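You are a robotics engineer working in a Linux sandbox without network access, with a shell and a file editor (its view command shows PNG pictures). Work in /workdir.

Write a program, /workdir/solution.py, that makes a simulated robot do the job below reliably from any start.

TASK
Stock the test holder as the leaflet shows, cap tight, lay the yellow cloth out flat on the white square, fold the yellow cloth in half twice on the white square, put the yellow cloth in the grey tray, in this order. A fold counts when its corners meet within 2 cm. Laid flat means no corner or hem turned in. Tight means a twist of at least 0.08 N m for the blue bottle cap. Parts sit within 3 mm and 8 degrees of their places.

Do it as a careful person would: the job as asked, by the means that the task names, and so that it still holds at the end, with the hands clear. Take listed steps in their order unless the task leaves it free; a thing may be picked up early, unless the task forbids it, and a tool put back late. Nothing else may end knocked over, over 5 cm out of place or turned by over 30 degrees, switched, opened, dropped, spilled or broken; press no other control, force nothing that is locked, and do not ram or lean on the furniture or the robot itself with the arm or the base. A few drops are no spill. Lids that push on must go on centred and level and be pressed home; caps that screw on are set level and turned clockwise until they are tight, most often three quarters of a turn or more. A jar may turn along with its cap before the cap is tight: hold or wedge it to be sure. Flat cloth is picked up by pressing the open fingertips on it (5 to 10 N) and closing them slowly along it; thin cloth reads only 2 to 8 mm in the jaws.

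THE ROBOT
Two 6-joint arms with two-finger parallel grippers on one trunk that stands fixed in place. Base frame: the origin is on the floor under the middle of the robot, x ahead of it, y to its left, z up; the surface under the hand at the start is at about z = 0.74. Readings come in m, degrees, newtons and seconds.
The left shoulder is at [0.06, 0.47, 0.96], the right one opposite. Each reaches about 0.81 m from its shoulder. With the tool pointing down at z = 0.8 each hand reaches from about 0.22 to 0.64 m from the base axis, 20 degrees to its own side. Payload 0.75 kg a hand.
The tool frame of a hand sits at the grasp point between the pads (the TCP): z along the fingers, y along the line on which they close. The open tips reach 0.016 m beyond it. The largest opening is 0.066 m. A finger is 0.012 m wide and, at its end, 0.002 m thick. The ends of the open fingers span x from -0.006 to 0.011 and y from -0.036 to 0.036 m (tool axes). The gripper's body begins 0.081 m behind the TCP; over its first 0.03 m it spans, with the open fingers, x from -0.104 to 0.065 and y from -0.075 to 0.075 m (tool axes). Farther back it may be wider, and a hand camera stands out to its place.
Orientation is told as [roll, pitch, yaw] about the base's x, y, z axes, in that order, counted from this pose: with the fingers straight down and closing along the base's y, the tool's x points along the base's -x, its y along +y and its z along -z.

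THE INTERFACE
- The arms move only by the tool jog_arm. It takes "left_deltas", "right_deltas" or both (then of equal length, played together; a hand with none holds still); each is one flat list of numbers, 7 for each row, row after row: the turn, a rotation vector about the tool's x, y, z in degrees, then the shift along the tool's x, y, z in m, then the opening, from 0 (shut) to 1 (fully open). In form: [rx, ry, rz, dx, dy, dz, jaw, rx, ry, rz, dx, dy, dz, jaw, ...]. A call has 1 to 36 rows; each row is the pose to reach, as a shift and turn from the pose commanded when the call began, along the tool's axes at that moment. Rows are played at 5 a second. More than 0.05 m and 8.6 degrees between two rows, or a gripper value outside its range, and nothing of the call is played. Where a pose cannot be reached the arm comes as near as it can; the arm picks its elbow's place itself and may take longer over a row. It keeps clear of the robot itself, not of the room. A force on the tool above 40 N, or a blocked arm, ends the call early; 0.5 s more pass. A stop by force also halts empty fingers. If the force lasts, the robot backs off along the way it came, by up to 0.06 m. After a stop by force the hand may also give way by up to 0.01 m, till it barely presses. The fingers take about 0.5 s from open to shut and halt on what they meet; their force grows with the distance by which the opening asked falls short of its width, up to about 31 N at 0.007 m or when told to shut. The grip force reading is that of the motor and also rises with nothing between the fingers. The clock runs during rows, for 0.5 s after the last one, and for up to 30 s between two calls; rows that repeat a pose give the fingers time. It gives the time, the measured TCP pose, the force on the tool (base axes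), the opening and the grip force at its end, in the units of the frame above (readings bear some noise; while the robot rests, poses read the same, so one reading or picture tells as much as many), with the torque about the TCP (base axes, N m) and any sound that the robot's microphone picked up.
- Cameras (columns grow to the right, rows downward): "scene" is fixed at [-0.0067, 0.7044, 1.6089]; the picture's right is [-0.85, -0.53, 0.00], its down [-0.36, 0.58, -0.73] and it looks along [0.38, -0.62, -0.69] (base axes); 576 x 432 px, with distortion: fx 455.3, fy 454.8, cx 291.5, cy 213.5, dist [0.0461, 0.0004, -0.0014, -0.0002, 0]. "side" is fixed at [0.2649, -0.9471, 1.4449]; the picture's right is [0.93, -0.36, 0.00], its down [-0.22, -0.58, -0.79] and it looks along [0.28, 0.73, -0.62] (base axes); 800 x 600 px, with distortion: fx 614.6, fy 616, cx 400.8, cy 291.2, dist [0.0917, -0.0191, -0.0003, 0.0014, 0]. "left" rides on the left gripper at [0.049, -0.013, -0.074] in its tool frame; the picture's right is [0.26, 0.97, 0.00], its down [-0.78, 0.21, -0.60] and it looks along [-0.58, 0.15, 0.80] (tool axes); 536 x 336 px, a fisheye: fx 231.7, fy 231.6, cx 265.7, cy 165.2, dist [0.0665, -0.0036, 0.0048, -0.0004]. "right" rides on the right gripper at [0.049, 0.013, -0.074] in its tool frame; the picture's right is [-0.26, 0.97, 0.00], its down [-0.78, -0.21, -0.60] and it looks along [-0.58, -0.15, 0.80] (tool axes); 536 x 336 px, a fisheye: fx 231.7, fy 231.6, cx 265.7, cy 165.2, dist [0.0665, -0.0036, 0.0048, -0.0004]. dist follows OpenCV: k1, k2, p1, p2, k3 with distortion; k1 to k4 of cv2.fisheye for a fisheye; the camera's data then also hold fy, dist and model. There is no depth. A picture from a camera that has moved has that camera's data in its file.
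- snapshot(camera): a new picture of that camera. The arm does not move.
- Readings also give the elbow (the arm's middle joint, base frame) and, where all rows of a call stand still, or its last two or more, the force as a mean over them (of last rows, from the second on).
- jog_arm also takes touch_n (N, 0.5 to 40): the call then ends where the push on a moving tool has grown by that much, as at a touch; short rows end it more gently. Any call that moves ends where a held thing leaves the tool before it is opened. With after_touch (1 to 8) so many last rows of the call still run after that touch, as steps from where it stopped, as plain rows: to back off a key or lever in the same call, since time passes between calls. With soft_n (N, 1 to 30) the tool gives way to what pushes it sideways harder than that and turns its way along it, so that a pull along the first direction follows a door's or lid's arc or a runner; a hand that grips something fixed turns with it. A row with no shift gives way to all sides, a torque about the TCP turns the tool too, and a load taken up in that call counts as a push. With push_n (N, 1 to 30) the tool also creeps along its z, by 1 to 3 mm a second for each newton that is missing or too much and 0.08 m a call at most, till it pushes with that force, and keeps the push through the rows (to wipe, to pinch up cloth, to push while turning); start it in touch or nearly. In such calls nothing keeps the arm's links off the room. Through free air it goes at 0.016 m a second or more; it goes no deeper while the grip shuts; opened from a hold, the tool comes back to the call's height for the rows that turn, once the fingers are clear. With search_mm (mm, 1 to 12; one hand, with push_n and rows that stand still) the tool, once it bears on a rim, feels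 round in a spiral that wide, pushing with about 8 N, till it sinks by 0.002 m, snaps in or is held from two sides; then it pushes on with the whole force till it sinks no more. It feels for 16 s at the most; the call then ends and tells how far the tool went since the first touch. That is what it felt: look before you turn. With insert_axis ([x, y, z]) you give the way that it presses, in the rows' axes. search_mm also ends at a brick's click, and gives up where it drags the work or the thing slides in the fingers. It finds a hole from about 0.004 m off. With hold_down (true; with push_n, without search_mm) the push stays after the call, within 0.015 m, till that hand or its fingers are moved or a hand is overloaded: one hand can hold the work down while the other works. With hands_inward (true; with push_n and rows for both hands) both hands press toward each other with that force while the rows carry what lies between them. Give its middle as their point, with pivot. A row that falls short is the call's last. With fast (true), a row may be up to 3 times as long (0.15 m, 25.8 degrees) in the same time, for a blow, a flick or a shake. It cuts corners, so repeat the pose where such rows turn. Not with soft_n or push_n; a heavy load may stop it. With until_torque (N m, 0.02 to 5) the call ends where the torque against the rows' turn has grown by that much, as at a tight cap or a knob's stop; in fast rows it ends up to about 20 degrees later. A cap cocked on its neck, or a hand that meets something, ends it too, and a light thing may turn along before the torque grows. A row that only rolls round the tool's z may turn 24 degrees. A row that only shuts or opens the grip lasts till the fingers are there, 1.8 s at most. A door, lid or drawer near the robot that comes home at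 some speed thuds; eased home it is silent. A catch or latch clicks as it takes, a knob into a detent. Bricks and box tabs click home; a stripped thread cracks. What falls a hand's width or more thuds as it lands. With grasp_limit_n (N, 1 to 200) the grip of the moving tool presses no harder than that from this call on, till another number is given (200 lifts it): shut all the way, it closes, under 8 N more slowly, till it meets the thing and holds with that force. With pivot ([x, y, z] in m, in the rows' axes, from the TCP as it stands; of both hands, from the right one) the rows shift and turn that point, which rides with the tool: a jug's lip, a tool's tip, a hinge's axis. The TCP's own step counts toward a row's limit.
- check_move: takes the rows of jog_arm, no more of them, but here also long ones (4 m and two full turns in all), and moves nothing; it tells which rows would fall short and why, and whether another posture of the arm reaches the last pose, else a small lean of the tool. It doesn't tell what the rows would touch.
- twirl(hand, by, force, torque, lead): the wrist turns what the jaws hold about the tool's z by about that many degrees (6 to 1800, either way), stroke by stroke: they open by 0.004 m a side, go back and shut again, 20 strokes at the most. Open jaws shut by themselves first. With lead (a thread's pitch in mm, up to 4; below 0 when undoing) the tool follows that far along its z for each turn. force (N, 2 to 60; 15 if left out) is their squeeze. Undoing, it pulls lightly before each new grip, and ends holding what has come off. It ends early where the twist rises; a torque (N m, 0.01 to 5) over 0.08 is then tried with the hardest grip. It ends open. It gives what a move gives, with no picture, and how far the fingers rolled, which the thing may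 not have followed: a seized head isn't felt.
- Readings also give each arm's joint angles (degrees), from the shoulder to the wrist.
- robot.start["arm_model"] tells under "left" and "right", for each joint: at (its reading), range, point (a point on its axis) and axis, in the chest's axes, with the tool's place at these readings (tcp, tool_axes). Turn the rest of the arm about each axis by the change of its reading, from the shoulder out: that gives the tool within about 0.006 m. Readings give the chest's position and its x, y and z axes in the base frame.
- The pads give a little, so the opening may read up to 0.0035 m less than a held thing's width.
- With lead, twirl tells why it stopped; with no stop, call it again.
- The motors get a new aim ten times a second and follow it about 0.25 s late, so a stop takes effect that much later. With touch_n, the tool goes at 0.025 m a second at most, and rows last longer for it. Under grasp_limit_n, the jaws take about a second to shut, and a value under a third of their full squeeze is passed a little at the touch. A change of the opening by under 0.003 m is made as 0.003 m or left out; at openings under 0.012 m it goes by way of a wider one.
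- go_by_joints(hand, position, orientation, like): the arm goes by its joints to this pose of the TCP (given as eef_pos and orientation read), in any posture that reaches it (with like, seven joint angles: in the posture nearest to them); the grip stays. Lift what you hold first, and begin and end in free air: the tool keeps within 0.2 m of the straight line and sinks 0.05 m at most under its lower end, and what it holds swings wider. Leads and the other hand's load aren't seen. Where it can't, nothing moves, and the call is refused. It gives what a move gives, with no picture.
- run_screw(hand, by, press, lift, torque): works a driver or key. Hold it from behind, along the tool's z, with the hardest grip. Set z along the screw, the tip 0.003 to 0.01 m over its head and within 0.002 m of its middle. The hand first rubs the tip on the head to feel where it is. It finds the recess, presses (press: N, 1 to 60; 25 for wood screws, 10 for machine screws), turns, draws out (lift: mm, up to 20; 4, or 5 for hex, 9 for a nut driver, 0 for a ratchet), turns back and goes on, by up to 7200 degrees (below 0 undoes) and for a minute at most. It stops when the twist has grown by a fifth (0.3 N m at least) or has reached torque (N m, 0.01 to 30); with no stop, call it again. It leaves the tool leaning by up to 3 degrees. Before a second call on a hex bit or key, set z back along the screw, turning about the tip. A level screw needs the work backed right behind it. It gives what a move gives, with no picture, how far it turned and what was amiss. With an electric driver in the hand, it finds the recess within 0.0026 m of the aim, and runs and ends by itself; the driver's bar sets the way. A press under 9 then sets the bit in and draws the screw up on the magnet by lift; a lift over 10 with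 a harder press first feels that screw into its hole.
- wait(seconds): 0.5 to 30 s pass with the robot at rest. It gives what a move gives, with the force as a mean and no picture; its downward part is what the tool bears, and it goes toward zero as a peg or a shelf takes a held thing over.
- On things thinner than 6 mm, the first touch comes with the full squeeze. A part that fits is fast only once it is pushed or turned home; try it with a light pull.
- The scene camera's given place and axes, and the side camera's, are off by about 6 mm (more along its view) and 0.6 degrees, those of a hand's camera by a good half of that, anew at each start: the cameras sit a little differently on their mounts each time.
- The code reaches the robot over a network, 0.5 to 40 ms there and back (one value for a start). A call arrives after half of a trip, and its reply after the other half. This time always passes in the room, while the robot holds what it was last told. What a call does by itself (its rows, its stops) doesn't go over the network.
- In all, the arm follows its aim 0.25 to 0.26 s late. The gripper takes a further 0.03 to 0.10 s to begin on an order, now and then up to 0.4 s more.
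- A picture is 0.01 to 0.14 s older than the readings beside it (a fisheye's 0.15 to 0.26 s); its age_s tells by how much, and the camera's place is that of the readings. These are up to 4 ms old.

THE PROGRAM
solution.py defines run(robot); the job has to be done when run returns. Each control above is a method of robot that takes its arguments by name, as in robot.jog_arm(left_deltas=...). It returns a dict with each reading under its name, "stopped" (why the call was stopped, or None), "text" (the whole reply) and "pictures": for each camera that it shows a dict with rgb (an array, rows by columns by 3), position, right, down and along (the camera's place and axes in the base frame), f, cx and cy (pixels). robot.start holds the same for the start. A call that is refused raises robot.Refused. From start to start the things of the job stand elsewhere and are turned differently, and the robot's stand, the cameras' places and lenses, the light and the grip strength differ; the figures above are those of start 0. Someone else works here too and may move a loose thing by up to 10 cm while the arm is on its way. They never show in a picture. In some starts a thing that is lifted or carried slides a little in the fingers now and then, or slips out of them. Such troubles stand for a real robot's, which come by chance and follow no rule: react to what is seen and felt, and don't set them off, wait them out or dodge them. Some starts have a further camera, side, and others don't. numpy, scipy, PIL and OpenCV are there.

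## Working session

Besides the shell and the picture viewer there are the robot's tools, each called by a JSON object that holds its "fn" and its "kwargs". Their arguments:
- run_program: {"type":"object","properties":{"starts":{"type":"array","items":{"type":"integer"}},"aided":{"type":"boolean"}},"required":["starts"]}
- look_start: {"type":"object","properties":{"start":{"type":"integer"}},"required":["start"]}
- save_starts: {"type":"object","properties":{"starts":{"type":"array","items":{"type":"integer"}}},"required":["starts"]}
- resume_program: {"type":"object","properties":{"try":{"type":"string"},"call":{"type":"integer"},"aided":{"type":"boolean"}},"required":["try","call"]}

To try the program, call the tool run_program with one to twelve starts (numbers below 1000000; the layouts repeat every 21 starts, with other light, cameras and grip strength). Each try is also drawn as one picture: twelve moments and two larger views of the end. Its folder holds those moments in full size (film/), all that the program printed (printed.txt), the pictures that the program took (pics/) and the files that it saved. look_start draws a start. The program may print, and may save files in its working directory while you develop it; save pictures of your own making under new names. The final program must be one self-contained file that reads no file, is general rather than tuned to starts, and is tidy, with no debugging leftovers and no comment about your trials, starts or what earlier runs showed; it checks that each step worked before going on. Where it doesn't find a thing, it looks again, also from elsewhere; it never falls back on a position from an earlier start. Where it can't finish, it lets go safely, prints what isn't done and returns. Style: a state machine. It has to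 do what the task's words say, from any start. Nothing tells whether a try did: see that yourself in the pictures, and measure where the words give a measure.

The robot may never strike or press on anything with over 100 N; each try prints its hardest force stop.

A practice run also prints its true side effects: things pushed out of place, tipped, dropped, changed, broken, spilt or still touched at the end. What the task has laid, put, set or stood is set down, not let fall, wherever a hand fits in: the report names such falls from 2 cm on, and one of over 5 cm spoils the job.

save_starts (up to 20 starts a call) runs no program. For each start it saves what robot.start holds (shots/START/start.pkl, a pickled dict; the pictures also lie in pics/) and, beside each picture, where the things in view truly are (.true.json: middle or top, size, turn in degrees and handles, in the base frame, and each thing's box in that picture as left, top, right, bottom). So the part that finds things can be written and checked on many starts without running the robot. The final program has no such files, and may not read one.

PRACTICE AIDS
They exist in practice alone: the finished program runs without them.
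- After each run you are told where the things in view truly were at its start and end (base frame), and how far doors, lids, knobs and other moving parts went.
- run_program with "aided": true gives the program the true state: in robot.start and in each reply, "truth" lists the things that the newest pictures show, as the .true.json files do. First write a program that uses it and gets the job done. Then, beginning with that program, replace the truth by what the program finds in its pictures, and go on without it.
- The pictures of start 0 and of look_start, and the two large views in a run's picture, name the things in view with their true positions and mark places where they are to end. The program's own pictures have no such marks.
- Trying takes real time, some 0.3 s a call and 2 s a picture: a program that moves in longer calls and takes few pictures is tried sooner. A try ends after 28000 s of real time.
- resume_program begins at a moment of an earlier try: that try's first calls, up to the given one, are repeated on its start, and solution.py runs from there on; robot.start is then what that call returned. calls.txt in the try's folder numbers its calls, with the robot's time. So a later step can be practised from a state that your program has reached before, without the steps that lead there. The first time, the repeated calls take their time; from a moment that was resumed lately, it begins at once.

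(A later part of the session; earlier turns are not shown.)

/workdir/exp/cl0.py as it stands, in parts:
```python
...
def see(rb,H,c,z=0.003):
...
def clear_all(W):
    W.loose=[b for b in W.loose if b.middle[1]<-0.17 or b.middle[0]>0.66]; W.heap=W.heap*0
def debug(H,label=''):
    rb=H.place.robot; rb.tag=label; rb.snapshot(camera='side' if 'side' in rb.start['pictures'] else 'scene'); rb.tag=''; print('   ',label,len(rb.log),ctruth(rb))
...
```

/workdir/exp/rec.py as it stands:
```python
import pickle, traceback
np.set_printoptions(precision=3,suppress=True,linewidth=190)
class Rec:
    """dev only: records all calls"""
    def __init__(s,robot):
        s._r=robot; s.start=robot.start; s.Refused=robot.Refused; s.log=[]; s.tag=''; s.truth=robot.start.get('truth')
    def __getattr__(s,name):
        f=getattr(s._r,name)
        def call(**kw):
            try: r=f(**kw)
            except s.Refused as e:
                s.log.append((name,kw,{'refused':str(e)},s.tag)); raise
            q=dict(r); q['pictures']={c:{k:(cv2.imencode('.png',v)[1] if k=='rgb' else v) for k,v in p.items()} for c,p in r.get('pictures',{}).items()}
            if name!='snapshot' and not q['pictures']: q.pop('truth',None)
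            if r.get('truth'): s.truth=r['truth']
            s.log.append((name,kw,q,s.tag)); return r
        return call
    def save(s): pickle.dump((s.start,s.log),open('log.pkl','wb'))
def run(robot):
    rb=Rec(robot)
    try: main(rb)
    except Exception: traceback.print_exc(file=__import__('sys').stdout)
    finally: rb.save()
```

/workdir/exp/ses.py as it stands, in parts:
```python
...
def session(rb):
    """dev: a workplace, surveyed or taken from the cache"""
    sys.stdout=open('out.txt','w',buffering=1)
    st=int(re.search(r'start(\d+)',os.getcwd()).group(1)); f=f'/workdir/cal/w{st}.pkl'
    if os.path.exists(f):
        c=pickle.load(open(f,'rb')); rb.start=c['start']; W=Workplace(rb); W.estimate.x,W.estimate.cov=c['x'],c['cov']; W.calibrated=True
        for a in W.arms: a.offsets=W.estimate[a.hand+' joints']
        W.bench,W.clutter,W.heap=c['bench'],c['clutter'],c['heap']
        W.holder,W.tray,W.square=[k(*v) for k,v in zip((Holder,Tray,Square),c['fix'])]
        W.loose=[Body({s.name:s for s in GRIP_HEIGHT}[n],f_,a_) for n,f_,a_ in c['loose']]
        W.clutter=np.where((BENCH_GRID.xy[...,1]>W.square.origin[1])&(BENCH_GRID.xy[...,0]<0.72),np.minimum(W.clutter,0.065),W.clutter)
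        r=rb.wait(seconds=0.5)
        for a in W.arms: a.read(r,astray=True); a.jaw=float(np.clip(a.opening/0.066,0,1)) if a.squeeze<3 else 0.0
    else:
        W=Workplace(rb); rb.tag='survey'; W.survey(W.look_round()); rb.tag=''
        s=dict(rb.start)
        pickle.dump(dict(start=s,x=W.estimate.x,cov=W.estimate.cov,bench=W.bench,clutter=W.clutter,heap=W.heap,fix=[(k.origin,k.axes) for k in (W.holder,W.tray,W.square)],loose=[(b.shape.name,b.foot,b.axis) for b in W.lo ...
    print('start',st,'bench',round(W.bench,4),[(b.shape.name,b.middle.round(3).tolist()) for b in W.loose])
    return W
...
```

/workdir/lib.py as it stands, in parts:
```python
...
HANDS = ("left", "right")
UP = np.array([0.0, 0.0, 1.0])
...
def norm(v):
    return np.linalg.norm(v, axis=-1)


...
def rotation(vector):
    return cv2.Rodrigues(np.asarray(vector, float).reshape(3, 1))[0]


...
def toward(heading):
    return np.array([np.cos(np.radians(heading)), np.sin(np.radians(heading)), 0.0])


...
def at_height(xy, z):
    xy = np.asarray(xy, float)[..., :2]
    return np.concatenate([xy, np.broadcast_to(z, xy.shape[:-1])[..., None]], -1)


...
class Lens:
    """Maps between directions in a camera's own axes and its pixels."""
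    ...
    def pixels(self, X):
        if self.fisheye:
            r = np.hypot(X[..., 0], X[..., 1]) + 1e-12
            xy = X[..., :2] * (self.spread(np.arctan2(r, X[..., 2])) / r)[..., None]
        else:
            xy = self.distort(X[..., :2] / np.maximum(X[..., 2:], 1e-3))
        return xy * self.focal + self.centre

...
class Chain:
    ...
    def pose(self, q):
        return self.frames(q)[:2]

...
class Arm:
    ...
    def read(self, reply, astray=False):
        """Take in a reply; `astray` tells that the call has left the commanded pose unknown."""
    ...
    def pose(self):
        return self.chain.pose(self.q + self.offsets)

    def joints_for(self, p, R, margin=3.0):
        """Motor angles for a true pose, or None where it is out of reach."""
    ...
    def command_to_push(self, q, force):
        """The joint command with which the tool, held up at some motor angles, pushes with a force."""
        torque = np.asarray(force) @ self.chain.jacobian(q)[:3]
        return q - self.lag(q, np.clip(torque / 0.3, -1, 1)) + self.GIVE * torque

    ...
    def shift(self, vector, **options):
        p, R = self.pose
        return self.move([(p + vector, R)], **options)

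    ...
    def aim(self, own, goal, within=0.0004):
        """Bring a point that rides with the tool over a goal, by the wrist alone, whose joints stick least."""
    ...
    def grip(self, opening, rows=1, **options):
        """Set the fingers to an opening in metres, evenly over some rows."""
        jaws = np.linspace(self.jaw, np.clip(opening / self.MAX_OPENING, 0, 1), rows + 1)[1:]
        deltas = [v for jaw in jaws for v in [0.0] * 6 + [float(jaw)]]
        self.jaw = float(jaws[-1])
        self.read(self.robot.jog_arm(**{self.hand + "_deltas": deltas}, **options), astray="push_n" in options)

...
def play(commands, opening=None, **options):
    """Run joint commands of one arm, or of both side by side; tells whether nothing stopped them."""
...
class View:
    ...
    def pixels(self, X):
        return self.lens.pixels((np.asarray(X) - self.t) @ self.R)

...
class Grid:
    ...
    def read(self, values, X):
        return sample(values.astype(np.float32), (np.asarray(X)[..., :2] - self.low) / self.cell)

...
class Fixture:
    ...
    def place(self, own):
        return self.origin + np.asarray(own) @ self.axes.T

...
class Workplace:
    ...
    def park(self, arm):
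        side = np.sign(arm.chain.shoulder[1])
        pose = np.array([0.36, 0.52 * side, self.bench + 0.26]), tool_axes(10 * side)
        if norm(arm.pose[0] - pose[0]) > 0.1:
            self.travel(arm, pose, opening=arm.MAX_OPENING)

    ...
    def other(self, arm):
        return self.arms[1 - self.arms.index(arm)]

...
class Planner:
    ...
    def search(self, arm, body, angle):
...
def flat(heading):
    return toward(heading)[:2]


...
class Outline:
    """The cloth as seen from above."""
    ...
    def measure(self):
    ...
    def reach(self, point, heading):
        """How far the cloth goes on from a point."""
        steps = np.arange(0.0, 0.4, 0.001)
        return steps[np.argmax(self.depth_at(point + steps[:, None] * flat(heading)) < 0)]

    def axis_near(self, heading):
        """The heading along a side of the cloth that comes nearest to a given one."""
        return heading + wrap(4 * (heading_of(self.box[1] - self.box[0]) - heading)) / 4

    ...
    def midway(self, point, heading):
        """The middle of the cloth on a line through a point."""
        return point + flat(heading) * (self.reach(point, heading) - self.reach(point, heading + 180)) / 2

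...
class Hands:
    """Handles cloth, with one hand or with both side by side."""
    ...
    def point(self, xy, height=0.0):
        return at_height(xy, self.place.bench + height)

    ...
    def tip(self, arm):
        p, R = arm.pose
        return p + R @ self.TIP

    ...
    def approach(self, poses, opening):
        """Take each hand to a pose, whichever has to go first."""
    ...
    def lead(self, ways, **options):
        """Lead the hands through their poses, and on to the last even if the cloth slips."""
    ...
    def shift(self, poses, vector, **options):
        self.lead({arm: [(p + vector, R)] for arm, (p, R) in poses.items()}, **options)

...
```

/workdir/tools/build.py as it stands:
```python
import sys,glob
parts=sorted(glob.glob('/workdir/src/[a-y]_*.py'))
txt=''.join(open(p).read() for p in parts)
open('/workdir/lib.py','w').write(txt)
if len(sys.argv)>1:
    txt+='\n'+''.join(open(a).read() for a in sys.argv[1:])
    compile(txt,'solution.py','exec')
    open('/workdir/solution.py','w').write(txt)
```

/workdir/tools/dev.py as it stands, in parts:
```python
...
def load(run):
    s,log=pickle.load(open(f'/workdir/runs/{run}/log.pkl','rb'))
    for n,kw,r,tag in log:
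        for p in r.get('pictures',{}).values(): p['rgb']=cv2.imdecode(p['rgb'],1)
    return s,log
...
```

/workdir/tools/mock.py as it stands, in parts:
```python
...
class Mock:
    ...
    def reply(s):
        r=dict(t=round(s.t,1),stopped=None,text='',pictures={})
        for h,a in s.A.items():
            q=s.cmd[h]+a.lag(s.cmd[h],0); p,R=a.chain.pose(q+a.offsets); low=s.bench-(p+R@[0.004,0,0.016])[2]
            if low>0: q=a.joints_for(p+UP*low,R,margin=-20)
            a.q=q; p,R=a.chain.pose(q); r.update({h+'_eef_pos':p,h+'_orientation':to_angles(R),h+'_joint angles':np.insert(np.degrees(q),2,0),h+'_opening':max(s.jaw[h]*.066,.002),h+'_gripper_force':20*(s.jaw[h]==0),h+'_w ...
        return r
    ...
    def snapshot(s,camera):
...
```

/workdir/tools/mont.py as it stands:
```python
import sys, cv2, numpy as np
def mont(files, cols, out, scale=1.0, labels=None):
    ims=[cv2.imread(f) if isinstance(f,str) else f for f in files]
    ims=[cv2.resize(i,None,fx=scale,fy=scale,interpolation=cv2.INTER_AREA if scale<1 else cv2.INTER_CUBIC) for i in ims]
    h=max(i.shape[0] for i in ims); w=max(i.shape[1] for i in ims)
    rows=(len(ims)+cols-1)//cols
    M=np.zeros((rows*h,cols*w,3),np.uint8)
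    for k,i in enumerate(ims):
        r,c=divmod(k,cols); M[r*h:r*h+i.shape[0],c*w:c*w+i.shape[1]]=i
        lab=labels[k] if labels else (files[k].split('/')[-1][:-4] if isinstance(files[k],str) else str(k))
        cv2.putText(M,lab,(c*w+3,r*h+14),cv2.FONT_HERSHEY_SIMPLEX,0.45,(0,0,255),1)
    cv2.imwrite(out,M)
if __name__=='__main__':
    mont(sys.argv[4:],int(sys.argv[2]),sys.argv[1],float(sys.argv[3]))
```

View /workdir/view/a.png

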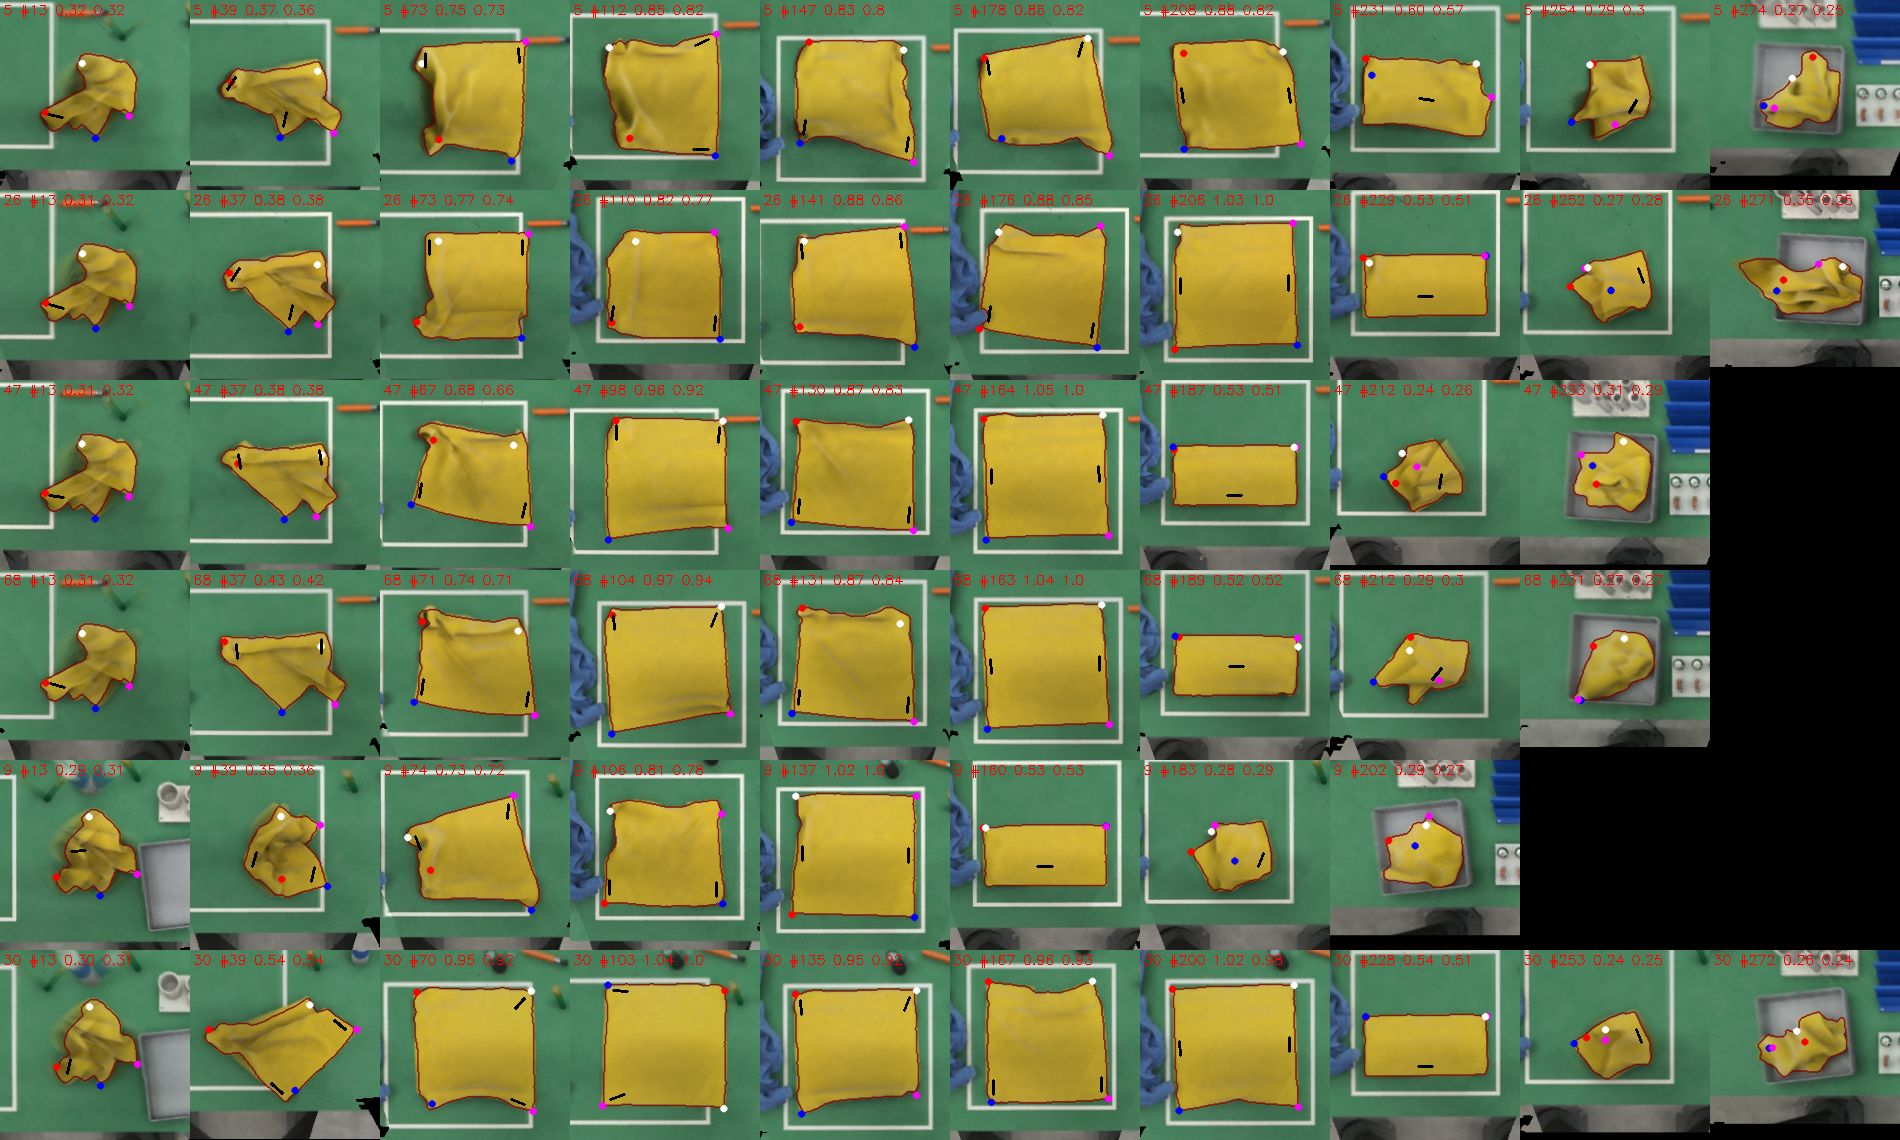

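```bash
cd /workdir && cat > tools/ws.py <<'E'
"""montage of tagged snapshots: ws.py cols centre tag run..."""
import sys; sys.path.insert(0,'/workdir/tools')
from dev import *
ims=[];L=[]; cols=int(sys.argv[1]); half=float(sys.argv[2]); sl=sys.argv[3]
for run in sys.argv[4:]:
    s,log=pickle.load(open(f'/workdir/runs/{run}/log.pkl','rb')); mine=[]
    for k,(n,kw,r,tag) in enumerate(log):
        if n=='snapshot' and tag not in ('cloth','survey'):
            p=r['pictures'][kw['camera']]; im=cv2.imdecode(p['rgb'],1)[...,::-1]
            if kw['camera'] in HANDS: im=cv2.resize(im[:270,88:448],(320,240),interpolation=cv2.INTER_AREA)
            else:
                t=[t for t in r.get('truth') or [] if t['name']=='yellow cloth']; c=np.array(t[0]['centre']) if t else np.array([.43,.05,.78])
                X=(c-p['position'])@np.stack([p['right'],p['down'],p['along']],1); u,v=Lens(p).pixels(X); h=half/X[2]*p['f']; z=160/h
                im=cv2.warpAffine(im,np.array([[z,0,160-z*u],[0,z,120-z*v]]),(320,240),flags=cv2.INTER_CUBIC)
            mine.append((np.ascontiguousarray(im),f'{run[9:]} {k+1} {tag}'))
    for im,l in eval(f'mine[{sl}]'): ims.append(im); L.append(l)
mont(ims,cols,'/workdir/view/b.png',labels=L)
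E
python3 tools/ws.py 4 0.17 0:2 027_start26 027_start47 027_start68 027_start9 027_start30 027_start5; for s in 68 9 30; do grep -A3 -E "^ +(Fold|Stow)" runs/027_start$s/out.txt | sed 's/array//g' | cut -c1-150; done
```

```text
   Fold 0.6 [('l', ([0.444, 0.21 ]), -88), ('r', ([ 0.451, -0.019]), 92)] turn -2 way [-1.  0.]
     took 0.046 [[-1, 0, 2], [0, -2, 1]] [[-2, -1, 2], [4, 0, 2]] [('l', 0.002), ('r', 0.002)]
    hang 172 (0.14, 0.885, [[515, 213, 765], [515, 214, 760], [494, -42, 759], [497, -32, 768]])
189 292.2 area 0.52 True [0.389 0.089] 0 [129. 129. 123.] [261. 259. 261.] gaps [10.  6.  8.  4.] 
--
   Fold 0.4 [('l', ([0.385, 0.086]), 0)] turn 0 way [ 0. -1.]
     took 0.046 [[0, -2, 3]] [[0, -1, 3]] [('l', 0.002)]
    hang 197 (0.24, 0.884, [[444, 157, 762], [422, 208, 743], [360, 36, 741], [432, 116, 763]])
212 327.5 area 0.29 True [0.392 0.065] -38 [139. 130. 116.] [104. 142. 118.] gaps [47. 29. 53.  6.] 
--
   Stow 0.7 [('r', ([0.372, 0.04 ]), 52)] turn 35 way 
     took 0.046 [[0, 1, 3]] [[-3, 3, 2]] [('r', 0.0038)]
    hang 220 (0.16, 0.949, [[402, -297, 914], [328, -289, 842], [376, -323, 822], [408, -334, 870]])
231 331.6 area 0.27 True [ 0.351 -0.448] 28 [ 74. 122.  96.] [178. 176. 113.] gaps [28. 22. 30. 63.] 
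   Fold 0.6 [('l', ([0.448, 0.191]), -92), ('r', ([ 0.445, -0.032]), 88)] turn 2 way [-1.  0.]
     took 0.046 [[0, 0, 2], [-1, -1, 1]] [[1, 1, 2], [-1, -1, 1]] [('l', 0.002), ('r', 0.002)]
    hang 145 (0.12, 0.886, [[501, 222, 761], [498, -35, 758], [508, -37, 765], [504, 217, 768]])
160 276.8 area 0.53 True [0.389 0.094] 0 [125. 131. 129.] [257. 258. 261.] gaps [6. 3. 6. 8.] 
--
   Fold 0.4 [('l', ([0.364, 0.094]), 0)] turn 0 way [ 0. -1.]
     took 0.046 [[-1, 1, 3]] [[-1, 0, 3]] [('l', 0.0017)]
    hang 168 (0.18, 0.885, [[397, 181, 741], [372, 58, 741], [422, 135, 748], [401, 184, 745]])
183 313.8 area 0.28 True [0.383 0.056] 22 [104. 137. 116.] [143. 155. 120.] gaps [20. 24. 31. 34.] 
--
   Stow 0.5 [('r', ([0.372, 0.001]), 67)] turn -16 way 
     took 0.046 [[0, 0, 2]] [[-3, 3, 2]] [('r', 0.0024)]
    hang 191 (0.16, 0.995, [[487, -275, 880], [474, -316, 887], [492, -341, 892], [512, -296, 935]])
202 317.6 area 0.29 True [ 0.347 -0.42 ] -8 [100. 143. 114.] [147. 163.  86.] gaps [20. 37. 56.  9.] 
   Fold 0.6 [('l', ([0.443, 0.217]), -88), ('r', ([ 0.451, -0.014]), 92)] turn -2 way [-1.  0.]
     took 0.046 [[-1, 0, 2], [-1, 0, 2]] [[0, -2, 2], [3, 0, 2]] [('l', 0.0017), ('r', 0.002)]
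    hang 211 (0.13, 0.884, [[514, 218, 762], [514, 214, 759], [501, -39, 757], [514, -34, 759]])
228 394.3 area 0.54 True [0.387 0.091] 0 [129. 131. 127.] [263. 261. 261.] gaps [7. 7. 6. 4.] 
--
   Fold 0.4 [('l', ([0.341, 0.091]), 0)] turn 0 way [ 0. -1.]
     took 0.046 [[-1, 0, 3]] [[-1, -2, 3]] [('l', 0.0017)]
    hang 237 (0.16, 0.887, [[363, 167, 741], [389, 146, 744], [370, 81, 741], [384, 112, 750]])
253 431.6 area 0.24 True [0.362 0.057] 21 [100. 113. 119.] [135. 144. 146.] gaps [29. 14. 11. 20.] 
--
   Stow 0.6 [('r', ([0.381, 0.006]), 111)] turn -14 way 
     took 0.046 [[0, 0, 2]] [[1, 0, 2]] [('r', 0.0017)]
    hang 261 (0.13, 0.958, [[367, -310, 867], [353, -307, 791], [331, -301, 741], [384, -345, 830]])
272 436.6 area 0.26 True [ 0.344 -0.413] 27 [ 97. 103.  77.] [127. 182. 196.] gaps [35. 28. 37. 13.] 
```

View /workdir/view/b.png

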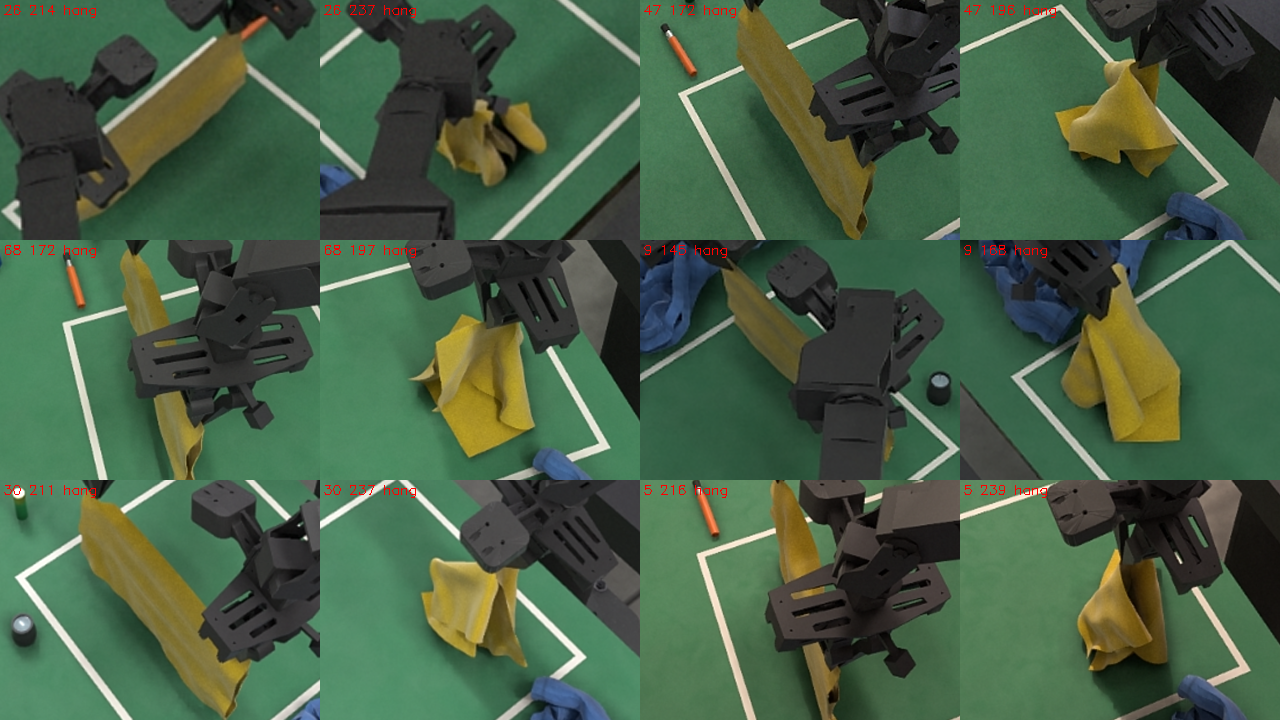

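```bash
cd /workdir && cat > exp/c4.py <<'E'
P=eval(open('/workdir/exp/par.txt').read())
def wsnap(H,arm,label,more=True):
    rb=H.place.robot; rb.tag=label; rb.snapshot(camera=arm.hand); rb.tag=''
    if more: debug(H,label)
    print('      tip',(H.tip(arm)*1e3).round(),arm.opening,arm.force.round(1))
def edge_pose(H,arm,xy,height,inward,tilt,flip=None):
    best=min(((*H.pose(arm,H.point(xy,height),inward+s,True),s) for s in ((90,-90) if flip is None else (flip,))),key=lambda o:o[0])
    (p,R),tip=best[1],H.point(xy,height); T=rotation(toward(inward-90)*np.radians(tilt))
    return (tip+T@(p-tip),T@R),best[2]
def edge_take(H,arm,edge,inward,a,b,tilt,push,side,travel):
    way=flat(inward); spot=edge+way*(b-a)/2; pose,flip=edge_pose(H,arm,spot,0.0,inward,tilt); op=a+b
    H.place.park(H.place.other(arm)); H.approach({arm:(pose[0]+UP*0.06,pose[1])},op)
    H.shift({arm:pose},UP*0.005,step=0.015); arm.aim(H.TIP,at_height(spot,0))
    q=arm.joints_for(*pose); play({arm:[arm.command_to_push(q,-UP*push)]}); wsnap(H,arm,'down',False); print('      want',spot*1e3)
    n=int(op/0.004)+1; cmds=[arm.command_to_push(arm.joints_for(pose[0]+toward(inward)*op/2*travel*min((k+2)/n,1),pose[1]),-UP*push+toward(inward)*side) for k in range(n)]
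    ok=play({arm:cmds+cmds[-1:]*1},0.0)
    while not ok:
        print('      stop',arm.reply['stopped'],arm.opening); arm.jaw=arm.opening/arm.MAX_OPENING; ok=play({arm:cmds[-1:]*(1+int(arm.opening/0.004))},0.0)
    wsnap(H,arm,'shut',False)
    return H.tip(arm)[:2],flip
def flip_fold(rb,H,O):
    arm=H.place.arms[0]; along=O.axis_near(-90); way=flat(along)
    mid=O.midway(O.centre,along+90)+flat(along+90)*P['off']; edge=mid-way*O.reach(mid,along+180); far=mid+way*O.reach(mid,along)
    here,flip=edge_take(H,arm,edge,along,P['a'],P['b'],P['tilt'],P['push'],P['side'],P['travel'])
    at=lambda s,h:edge_pose(H,arm,edge+way*s,h,along,0,flip)[0]
    L=norm(far-edge); s0=(here-edge)@way; r=L/2-P['b']+P['slack']
    arc=lambda d:at(L/2-r*np.cos(np.radians(d)),max(r*np.sin(np.radians(d)),0.004))
    H.lead({arm:[at(s0,0.012),arc(30),arc(45)]},step=0.012); wsnap(H,arm,'45')
    H.lead({arm:[arc(65),arc(90),arc(115),arc(135)]},step=0.015); wsnap(H,arm,'135')
    H.lead({arm:[at(L/2+r+P['over'],0.04),at(L/2+r+P['end'],0.006)]},step=0.01); wsnap(H,arm,'180')
    H.lead({arm:[at(L/2+r+P['end']+0.008,0.006)]},opening=0.016); wsnap(H,arm,'open',False)
    H.lead({arm:[at(L+0.01,0.006),at(L+0.015,0.06)]},step=0.008)
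    return see(rb,H,(far+mid)/2)
def main(rb):
    W=session(rb); clear_all(W); H=Hands(W); print(P)
    O=see(rb,H,W.square.origin[:2]-[0.05,0])
    flip_fold(rb,H,O)
E
echo "dict(off=0.0,a=0.006,b=0.034,tilt=3,push=4,side=2,travel=1.0,slack=0.0,over=0.005,end=0.0)" > exp/par.txt
python3 tools/build.py exp/rec.py exp/ses.py exp/cl0.py exp/c4.py && python3 tools/mock.py 9 "[rect([.385,.09],.128,.256),rect([.385,.03],.125,.125)]" 2>&1 | cut -c1-200 | tail -30; python3 - <<'E'
import sys; sys.path.insert(0,'/workdir'); from lib import *
T=rotation(toward(-90-90)*np.radians(3)); print('outer finger (at +y) moves',T@np.array([0,0.02,0]))
E
```

```text
start 9 bench 0.7386 [('cell', [0.582, -0.318, 0.763]), ('bottle', [0.561, -0.221, 0.775]), ('cell', [0.669, -0.165, 0.762]), ('cell', [0.541, -0.13, 0.762]), ('cap', [0.674, -0.451, 0.745]), ('loupe'
{'off': 0.0, 'a': 0.006, 'b': 0.034, 'tilt': 3, 'push': 4, 'side': 2, 'travel': 1.0, 'slack': 0.0, 'over': 0.005, 'end': 0.0}
13 10.0 area 0.5 True [0.384 0.089] 0 [128. 128. 128.] [250. 250. 250.] gaps [0. 0. 0. 0.] 
    true (0.31, 0.798, [[374, -148, 741], [335, -240, 748], [380, -318, 746], [501, -217, 741]])
      tip [376. 207. 739.] 0.040000026 [0 0 0]
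      want [384. 200.]
      tip [374. 182. 739.] 0.002 [0 0 0]
    45 24 (0.31, 0.798, [[374, -148, 741], [335, -240, 748], [380, -318, 746], [501, -217, 741]])
      tip [384. 149. 810.] 0.002 [0 0 0]
    135 27 (0.31, 0.798, [[374, -148, 741], [335, -240, 748], [380, -318, 746], [501, -217, 741]])
      tip [381.  24. 797.] 0.002 [0 0 0]
    180 30 (0.31, 0.798, [[374, -148, 741], [335, -240, 748], [380, -318, 746], [501, -217, 741]])
      tip [382.   5. 739.] 0.002 [0 0 0]
      tip [380.  -9. 739.] 0.015999984000000002 [0 0 0]
45 43.3 area 0.24 True [0.384 0.03 ] 0 [124. 124. 124.] [123. 123. 122.] gaps [0. 0. 2. 0.] 
    true (0.31, 0.798, [[374, -148, 741], [335, -240, 748], [380, -318, 746], [501, -217, 741]])

min gap 0.3378455302797003
outer finger (at +y) moves [ 3.35667175e-21  1.99725907e-02 -1.04671912e-03]
```

{"fn": "resume_program", "kwargs": {"try": "027_start9", "call": 160, "aided": true}}

```text
start 9: the program ran to its end; ended at 333 s after 44 calls; force stops 0; side effects: none; picture: runs/028_start9/film.png
truly, at the start (base frame, m): cleaner bottle middle [0.559, -0.221, 0.776], turned 163.0 degrees; black loupe middle [0.621, 0.003, 0.755], turned -69.0 degrees; orange brush middle [0.639, -0.094, 0.745], turned 164.0 degrees; green test cell middle [0.58, -0.318, 0.765], turned 53.0 degrees; green test cell middle [0.538, -0.13, 0.765], turned 150.0 degrees; green test cell middle [0.666, -0.165, 0.765], turned -96.0 degrees; blue bottle cap middle [0.671, -0.452, 0.747], turned -171.0 degrees; yellow cloth middle [0.414, -0.223, 0.757], its own corners [[0.374, -0.148, 0.741], [0.335, -0.24, 0.748], [0.38, -0.318, 0.746], [0.501, -0.217, 0.741]], 31% lying open; white square top [0.435, 0.09, 0.74], turned -90.0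 degrees; grey tray top [0.357, -0.426, 0.743], turned -83.0 degrees; folded blue t-shirt middle [0.454, 0.736, 0.769], turned -89.0 degrees; folded blue t-shirt middle [0.459, 0.742, 0.75], turned -91.0 degrees; grey tray middle [0.357, -0.426, 0.751], turned -83.0 degrees; blue t-shirt middle [0.505, 0.417, 0.757], its own corners (two of the hem, then the upper outer ends) [[0.35, 0.239, 0.767], [0.602, 0.361, 0.796], [0.644, 0.41, 0.799], [0.304, 0.541, 0.744]], the middle of its top edge [0.587, 0.537, 0.757], 30% lying open; silver power switch middle [0.305, -0.586, 0.757], turned -90.0 degrees; green safe speaker middle [0.347, -0.586, 0.756], turned -90.0 degrees
truly, at the end (base frame, m): cleaner bottle middle [0.559, -0.221, 0.776], turned 163.0 degrees; black loupe middle [0.621, 0.003, 0.755], turned -69.0 degrees; orange brush middle [0.639, -0.094, 0.745], turned 164.0 degrees; green test cell middle [0.58, -0.318, 0.765], turned 53.0 degrees; green test cell middle [0.538, -0.13, 0.765], turned 150.0 degrees; green test cell middle [0.666, -0.165, 0.765], turned -96.0 degrees; blue bottle cap middle [0.671, -0.452, 0.747], turned -171.0 degrees; yellow cloth middle [0.396, 0.011, 0.747], its own corners [[0.436, 0.049, 0.75], [0.451, -0.033, 0.741], [0.449, -0.031, 0.742], [0.426, -0.089, 0.759]], 30% lying open; white square top [0.435, 0.09, 0.74], turned -90.0 degrees; grey tray top [0.357, -0.426, 0.743], turned -83.0 degrees; blue t-shirt middle [0.505, 0.417, 0.757], its own corners (two of the hem, then the upper outer ends) [[0.349, 0.239, 0.767], [0.602, 0.361, 0.796], [0.644, 0.41, 0.799], [0.304, 0.541, 0.744]], the middle of its top edge [0.587, 0.537, 0.757], 30% lying open; grey tray middle [0.357, -0.426, 0.751], turned -83.0 degrees
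```

```bash
cd /workdir && tail -n +2 runs/028_start9/out.txt | cut -c1-170; cat > tools/ex.sh <<'E'
#!/bin/bash
cd /workdir; python3 tools/ws.py 4 0.15 : $1; python3 tools/sh.py 4 320 $1; python3 - <<'X'
import cv2,numpy as np
a,b=cv2.imread('/workdir/view/a.png'),cv2.imread('/workdir/view/b.png'); w=max(a.shape[1],b.shape[1])
cv2.imwrite('/workdir/view/b.png',np.vstack([np.pad(x,((0,0),(0,w-x.shape[1]),(0,0))) for x in (b,a)]))
X
E
chmod +x tools/ex.sh; tools/ex.sh 028_start9
```

```text
{'off': 0.0, 'a': 0.006, 'b': 0.034, 'tilt': 3, 'push': 4, 'side': 2, 'travel': 1.0, 'slack': 0.0, 'over': 0.005, 'end': 0.0}
13 287.0 area 0.53 True [0.389 0.094] 0 [125. 131. 129.] [257. 257. 257.] gaps [4. 3. 6. 8.] 
    true (0.53, 0.752, [[447, 225, 741], [451, -34, 741], [450, -34, 742], [447, 220, 742]])
      tip [387. 210. 742.] 0.0398 [-2.   2.2 12.1]
      want [388.66  209.286]
      tip [391. 200. 742.] 0.0085 [-6.7 13.  21. ]
    45 23 (0.45, 0.829, [[440, 226, 741], [451, -33, 741], [451, -27, 741], [417, 193, 808]])
      tip [390. 162. 805.] 0.002 [ 0.6  1.7 -4. ]
    135 26 (0.3, 0.831, [[444, 86, 742], [451, -33, 741], [451, -27, 741], [419, 59, 810]])
      tip [390.  29. 807.] 0.002 [-5.3  8.3  1.2]
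    180 29 (0.27, 0.772, [[438, 77, 752], [451, -33, 741], [449, -30, 742], [437, 20, 744]])
      tip [392.   0. 746.] 0.002 [-0.9  1.5  2.2]
      tip [389.  -8. 746.] 0.016 [-6.3  9.9  1.8]
44 331.9 area 0.3 True [0.399 0.01 ] 0 [147. 131.  81.] [101. 156. 169.] gaps [25. 52. 41. 16.] 
    true (0.3, 0.776, [[436, 49, 750], [451, -33, 741], [449, -31, 742], [426, -89, 759]])
```

View /workdir/view/b.png

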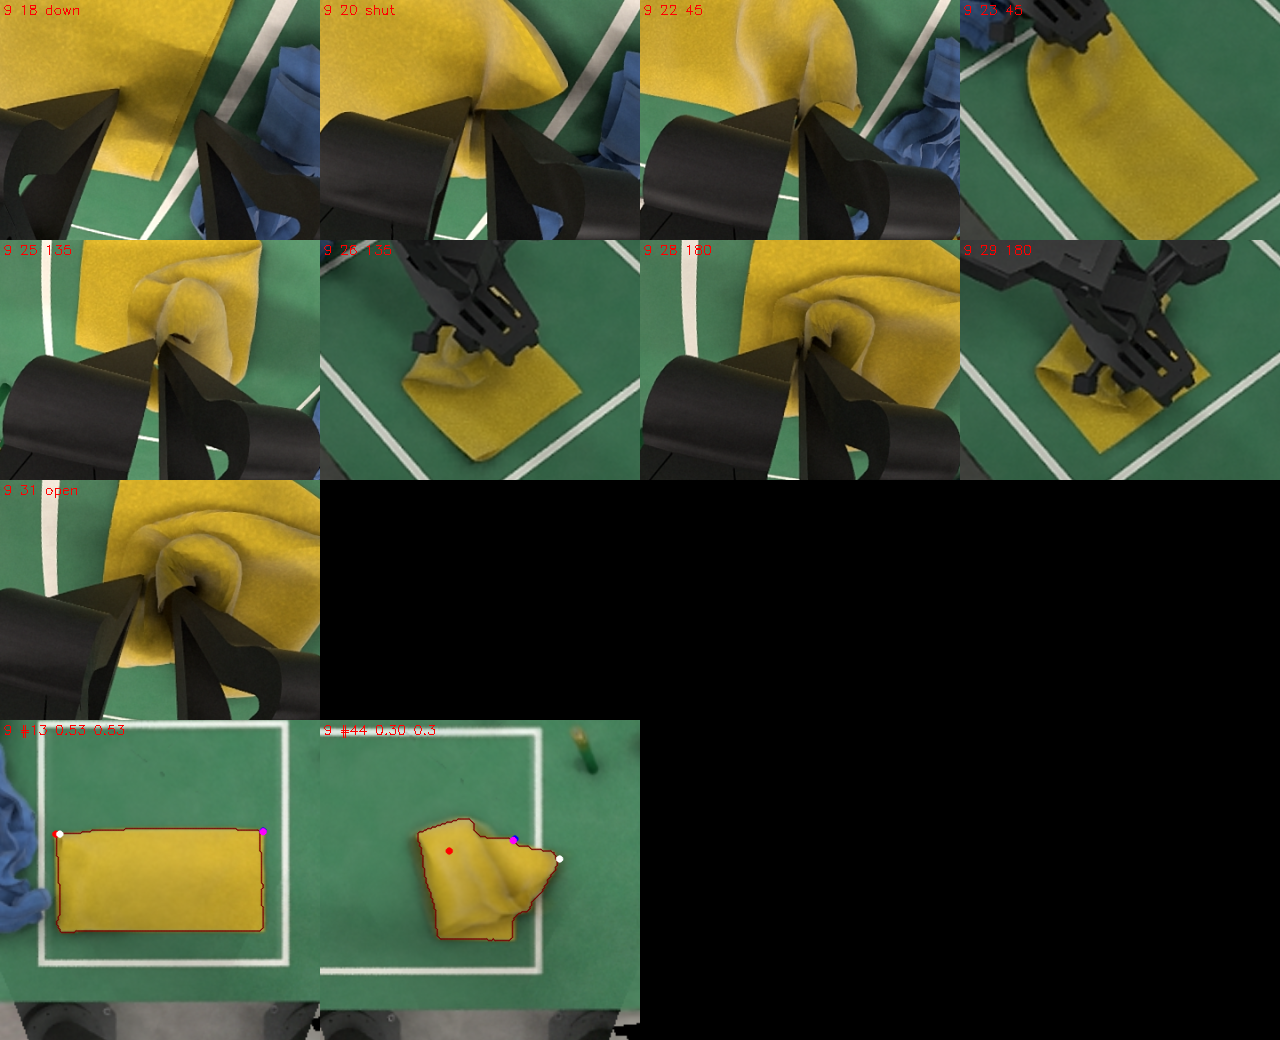

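```bash
cd /workdir && cat > exp/c5.py <<'E'
def cached_outline(rb,H,c):
    st=re.search(r'start(\d+)',os.getcwd()).group(1); f=f'/workdir/cal/o{st}_{round(H.place.arms[0].reply["t"])}.pkl'
    if os.path.exists(f):
        O=Outline.__new__(Outline); O.mask=pickle.load(open(f,'rb')); O.whole=True; O.measure(); return O
    O=see(rb,H,c); pickle.dump(O.mask,open(f,'wb')); return O
def test_pinch(H,arm,edge,inward,a,b,tilt,push,side,travel,tilt2=None,stages=3,scoop=0.0,lift=0.05):
    way=flat(inward); spot=edge+way*(b-a)/2; op=a+b; tilt2=tilt if tilt2 is None else tilt2
    flip=edge_pose(H,arm,spot,0.0,inward,tilt)[1]
    def at(s):
        t=tilt+(tilt2-tilt)*s; o=op*(1-s)
        return edge_pose(H,arm,spot+way*(op/2*travel*s+scoop*min(s*10,1)),max(o/2*np.sin(np.radians(t)),0.001),inward,t,flip)[0]
    pose=at(0); H.approach({arm:(pose[0]+UP*0.06,pose[1])},op)
    H.shift({arm:pose},UP*0.005,step=0.015); arm.aim(H.TIP,at_height(spot,0))
    play({arm:[arm.command_to_push(arm.joints_for(*pose),-UP*push)]}); print('      want',spot*1e3); wsnap(H,arm,'down',False)
    cmd=lambda s:arm.command_to_push(arm.joints_for(*at(s)),-UP*push+toward(inward)*side)
    if scoop: play({arm:[cmd(s) for s in np.linspace(0.01,0.1,6)]}); wsnap(H,arm,'scoop',False)
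    for k in range(stages):
        n=int(op/0.004/stages)+1; cmds=[cmd(max((k+(j+1)/n)/stages,0.1*(scoop>0))) for j in range(n)]; goal=op*(1-(k+1)/stages)
        ok=play({arm:cmds},goal)
        while not ok:
            print('      stop',arm.reply['stopped'],arm.opening); arm.jaw=arm.opening/arm.MAX_OPENING; ok=play({arm:cmds[-1:]*(1+int((arm.opening-goal)/0.004))},goal)
        wsnap(H,arm,f'close{k}',False)
    p,R=arm.pose; H.lead({arm:[(p+UP*0.012,R),(p+UP*lift+toward(inward)*0.02,R)]},step=0.012); wsnap(H,arm,'up')
    H.lead({arm:[(p+UP*0.004-toward(inward)*0.005,R)]},step=0.02); arm.grip(0.04); H.lead({arm:[(p+UP*0.08,R)]}); H.place.park(arm)
def main(rb):
    W=session(rb); clear_all(W); H=Hands(W)
    O=cached_outline(rb,H,W.square.origin[:2]-[0.05,0])
    for arm,along,Q in zip(W.arms,(O.axis_near(-90),O.axis_near(90)),P):
        print(Q); Q=dict(Q); mid=O.midway(O.centre,0)+flat(0)*Q.pop('off'); edge=mid-flat(along)*O.reach(mid,along+180)
        W.park(W.other(arm)); test_pinch(H,arm,edge,along,**Q)
E
cat > exp/par.txt <<'E'
[dict(off=0.04,a=-0.012,b=0.072,tilt=0,push=12,side=0,travel=0),
 dict(off=0.04,a=0.006,b=0.034,tilt=6,tilt2=14,push=4,side=5,travel=1.0)]
E
python3 tools/build.py exp/rec.py exp/ses.py exp/cl0.py exp/c4.py exp/c5.py && python3 tools/mock.py 9 "[rect([.385,.09],.128,.256),rect([.385,.03],.125,.125)]" 2>&1 | cut -c1-200 | tail -30; rm cal/o9_*.pkl
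```

```text
start 9 bench 0.7386 [('cell', [0.582, -0.318, 0.763]), ('bottle', [0.561, -0.221, 0.775]), ('cell', [0.669, -0.165, 0.762]), ('cell', [0.541, -0.13, 0.762]), ('cap', [0.674, -0.451, 0.745]), ('loupe'
13 10.0 area 0.5 True [0.384 0.089] 0 [128. 128. 128.] [250. 250. 250.] gaps [0. 0. 0. 0.] 
    true (0.31, 0.798, [[374, -148, 741], [335, -240, 748], [380, -318, 746], [501, -217, 741]])
{'off': 0.04, 'a': -0.012, 'b': 0.072, 'tilt': 0, 'push': 12, 'side': 0, 'travel': 0}
      want [424. 172.]
      tip [408. 185. 739.] 0.060000006 [0 0 0]
      tip [408. 185. 739.] 0.040000026 [0 0 0]
      tip [408. 185. 739.] 0.019999980000000004 [0 0 0]
      tip [408. 185. 739.] 0.002 [0 0 0]
    up 28 (0.31, 0.798, [[374, -148, 741], [335, -240, 748], [380, -318, 746], [501, -217, 741]])
      tip [408. 161. 796.] 0.002 [0 0 0]
{'off': 0.04, 'a': 0.006, 'b': 0.034, 'tilt': 6, 'tilt2': 14, 'push': 4, 'side': 5, 'travel': 1.0}
      want [424. -22.]
      tip [417. -32. 739.] 0.040000026 [0 0 0]
      tip [412.  -9. 739.] 0.026666640000000002 [0 0 0]
      tip [412.  -3. 739.] 0.013333320000000001 [0 0 0]
      tip [411.   3. 739.] 0.002 [0 0 0]
    up 46 (0.31, 0.798, [[374, -148, 741], [335, -240, 748], [380, -318, 746], [501, -217, 741]])
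      tip [411.  24. 791.] 0.002 [0 0 0]

min gap 0.3907061221410185
```

{"fn": "resume_program", "kwargs": {"try": "027_start9", "call": 160, "aided": true}}

```text
start 9: the program ran to its end; ended at 346 s after 59 calls; force stops 0; side effects: none; picture: runs/029_start9/film.png
truly, at the start (base frame, m): cleaner bottle middle [0.559, -0.221, 0.776], turned 163.0 degrees; black loupe middle [0.621, 0.003, 0.755], turned -69.0 degrees; orange brush middle [0.639, -0.094, 0.745], turned 164.0 degrees; green test cell middle [0.58, -0.318, 0.765], turned 53.0 degrees; green test cell middle [0.538, -0.13, 0.765], turned 150.0 degrees; green test cell middle [0.666, -0.165, 0.765], turned -96.0 degrees; blue bottle cap middle [0.671, -0.452, 0.747], turned -171.0 degrees; yellow cloth middle [0.414, -0.223, 0.757], its own corners [[0.374, -0.148, 0.741], [0.335, -0.24, 0.748], [0.38, -0.318, 0.746], [0.501, -0.217, 0.741]], 31% lying open; white square top [0.435, 0.09, 0.74], turned -90.0 degrees; grey tray top [0.357, -0.426, 0.743], turned -83.0 degrees; folded blue t-shirt middle [0.454, 0.736, 0.769], turned -89.0 degrees; folded blue t-shirt middle [0.459, 0.742, 0.75], turned -91.0 degrees; grey tray middle [0.357, -0.426, 0.751], turned -83.0 degrees; blue t-shirt middle [0.505, 0.417, 0.757], its own corners (two of the hem, then the upper outer ends) [[0.35, 0.239, 0.767], [0.602, 0.361, 0.796], [0.644, 0.41, 0.799], [0.304, 0.541, 0.744]], the middle of its top edge [0.587, 0.537, 0.757], 30% lying open; silver power switch middle [0.305, -0.586, 0.757], turned -90.0 degrees; green safe speaker middle [0.347, -0.586, 0.756], turned -90.0 degrees
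truly, at the end (base frame, m): cleaner bottle middle [0.559, -0.221, 0.776], turned 163.0 degrees; black loupe middle [0.621, 0.003, 0.755], turned -69.0 degrees; orange brush middle [0.639, -0.094, 0.745], turned 164.0 degrees; green test cell middle [0.58, -0.318, 0.765], turned 53.0 degrees; green test cell middle [0.538, -0.13, 0.765], turned 150.0 degrees; green test cell middle [0.666, -0.165, 0.765], turned -96.0 degrees; blue bottle cap middle [0.671, -0.452, 0.747], turned -171.0 degrees; yellow cloth middle [0.399, 0.101, 0.744], its own corners [[0.447, 0.226, 0.741], [0.45, -0.018, 0.741], [0.487, -0.004, 0.741], [0.441, 0.22, 0.742]], 51% lying open; white square top [0.435, 0.09, 0.74], turned -90.0 degrees; grey tray top [0.357, -0.426, 0.743], turned -83.0 degrees; green safe speaker middle [0.347, -0.586, 0.756], turned -90.0 degrees; silver power switch middle [0.305, -0.586, 0.757], turned -90.0 degrees; green safe speaker middle [0.347, -0.622, 0.756], turned -90.0 degrees; silver power switch middle [0.305, -0.622, 0.757], turned -90.0 degrees; grey tray middle [0.357, -0.426, 0.751], turned -83.0 degrees; green safe speaker middle [0.347, -0.658, 0.756], turned -90.0 degrees
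```

```bash
cd /workdir && tail -n +2 runs/029_start9/out.txt | cut -c1-170; python3 tools/ws.py 6 0.15 : 029_start9
```

```text
13 286.9 area 0.53 True [0.389 0.094] 0 [125. 131. 129.] [258. 260. 260.] gaps [6. 4. 6. 9.] 
    true (0.53, 0.752, [[447, 225, 741], [451, -34, 741], [450, -34, 742], [447, 220, 742]])
{'off': 0.04, 'a': -0.012, 'b': 0.072, 'tilt': 0, 'push': 12, 'side': 0, 'travel': 0}
      want [429.671 183.996]
      tip [429. 185. 742.] 0.0598 [-2.5  2.4 21.9]
      stop stopped in row 6 (left hand): the held thing left the tool; the commanded pose is now the measured one 0.0388
      tip [430. 184. 742.] 0.0388 [-3.9  3.  24.4]
      stop stopped in row 6 (left hand): the held thing left the tool; the commanded pose is now the measured one 0.0187
      tip [430. 183. 742.] 0.0184 [ 0.8 -2.2 24.9]
      tip [430. 182. 742.] 0.0082 [ 1.  -2.3 23.6]
    up 32 (0.51, 0.809, [[447, 226, 741], [451, -33, 741], [480, -2, 741], [445, 181, 782]])
      tip [429. 165. 789.] 0.002 [ 1.1 -0.4 -3.9]
{'off': 0.04, 'a': 0.006, 'b': 0.034, 'tilt': 6, 'tilt2': 14, 'push': 4, 'side': 5, 'travel': 1.0}
      want [429.671 -20.004]
      tip [428. -20. 742.] 0.0388 [-6.  -6.2 10.8]
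      stop stopped in row 4 (right hand): the held thing left the tool; the commanded pose is now the measured one 0.0248
      tip [427.  -6. 742.] 0.0252 [ 0.8 -2.7  9.8]
      tip [427.  -1. 741.] 0.0119 [-2.4 -5.5 12.7]
      tip [429.   4. 741.] 0.002 [ 2.2 -1.7 11.1]
    up 54 (0.46, 0.805, [[447, 226, 741], [443, 10, 784], [479, 6, 775], [441, 219, 742]])
      tip [427.  22. 786.] 0.002 [-3.9 -5.7 -1.1]
```

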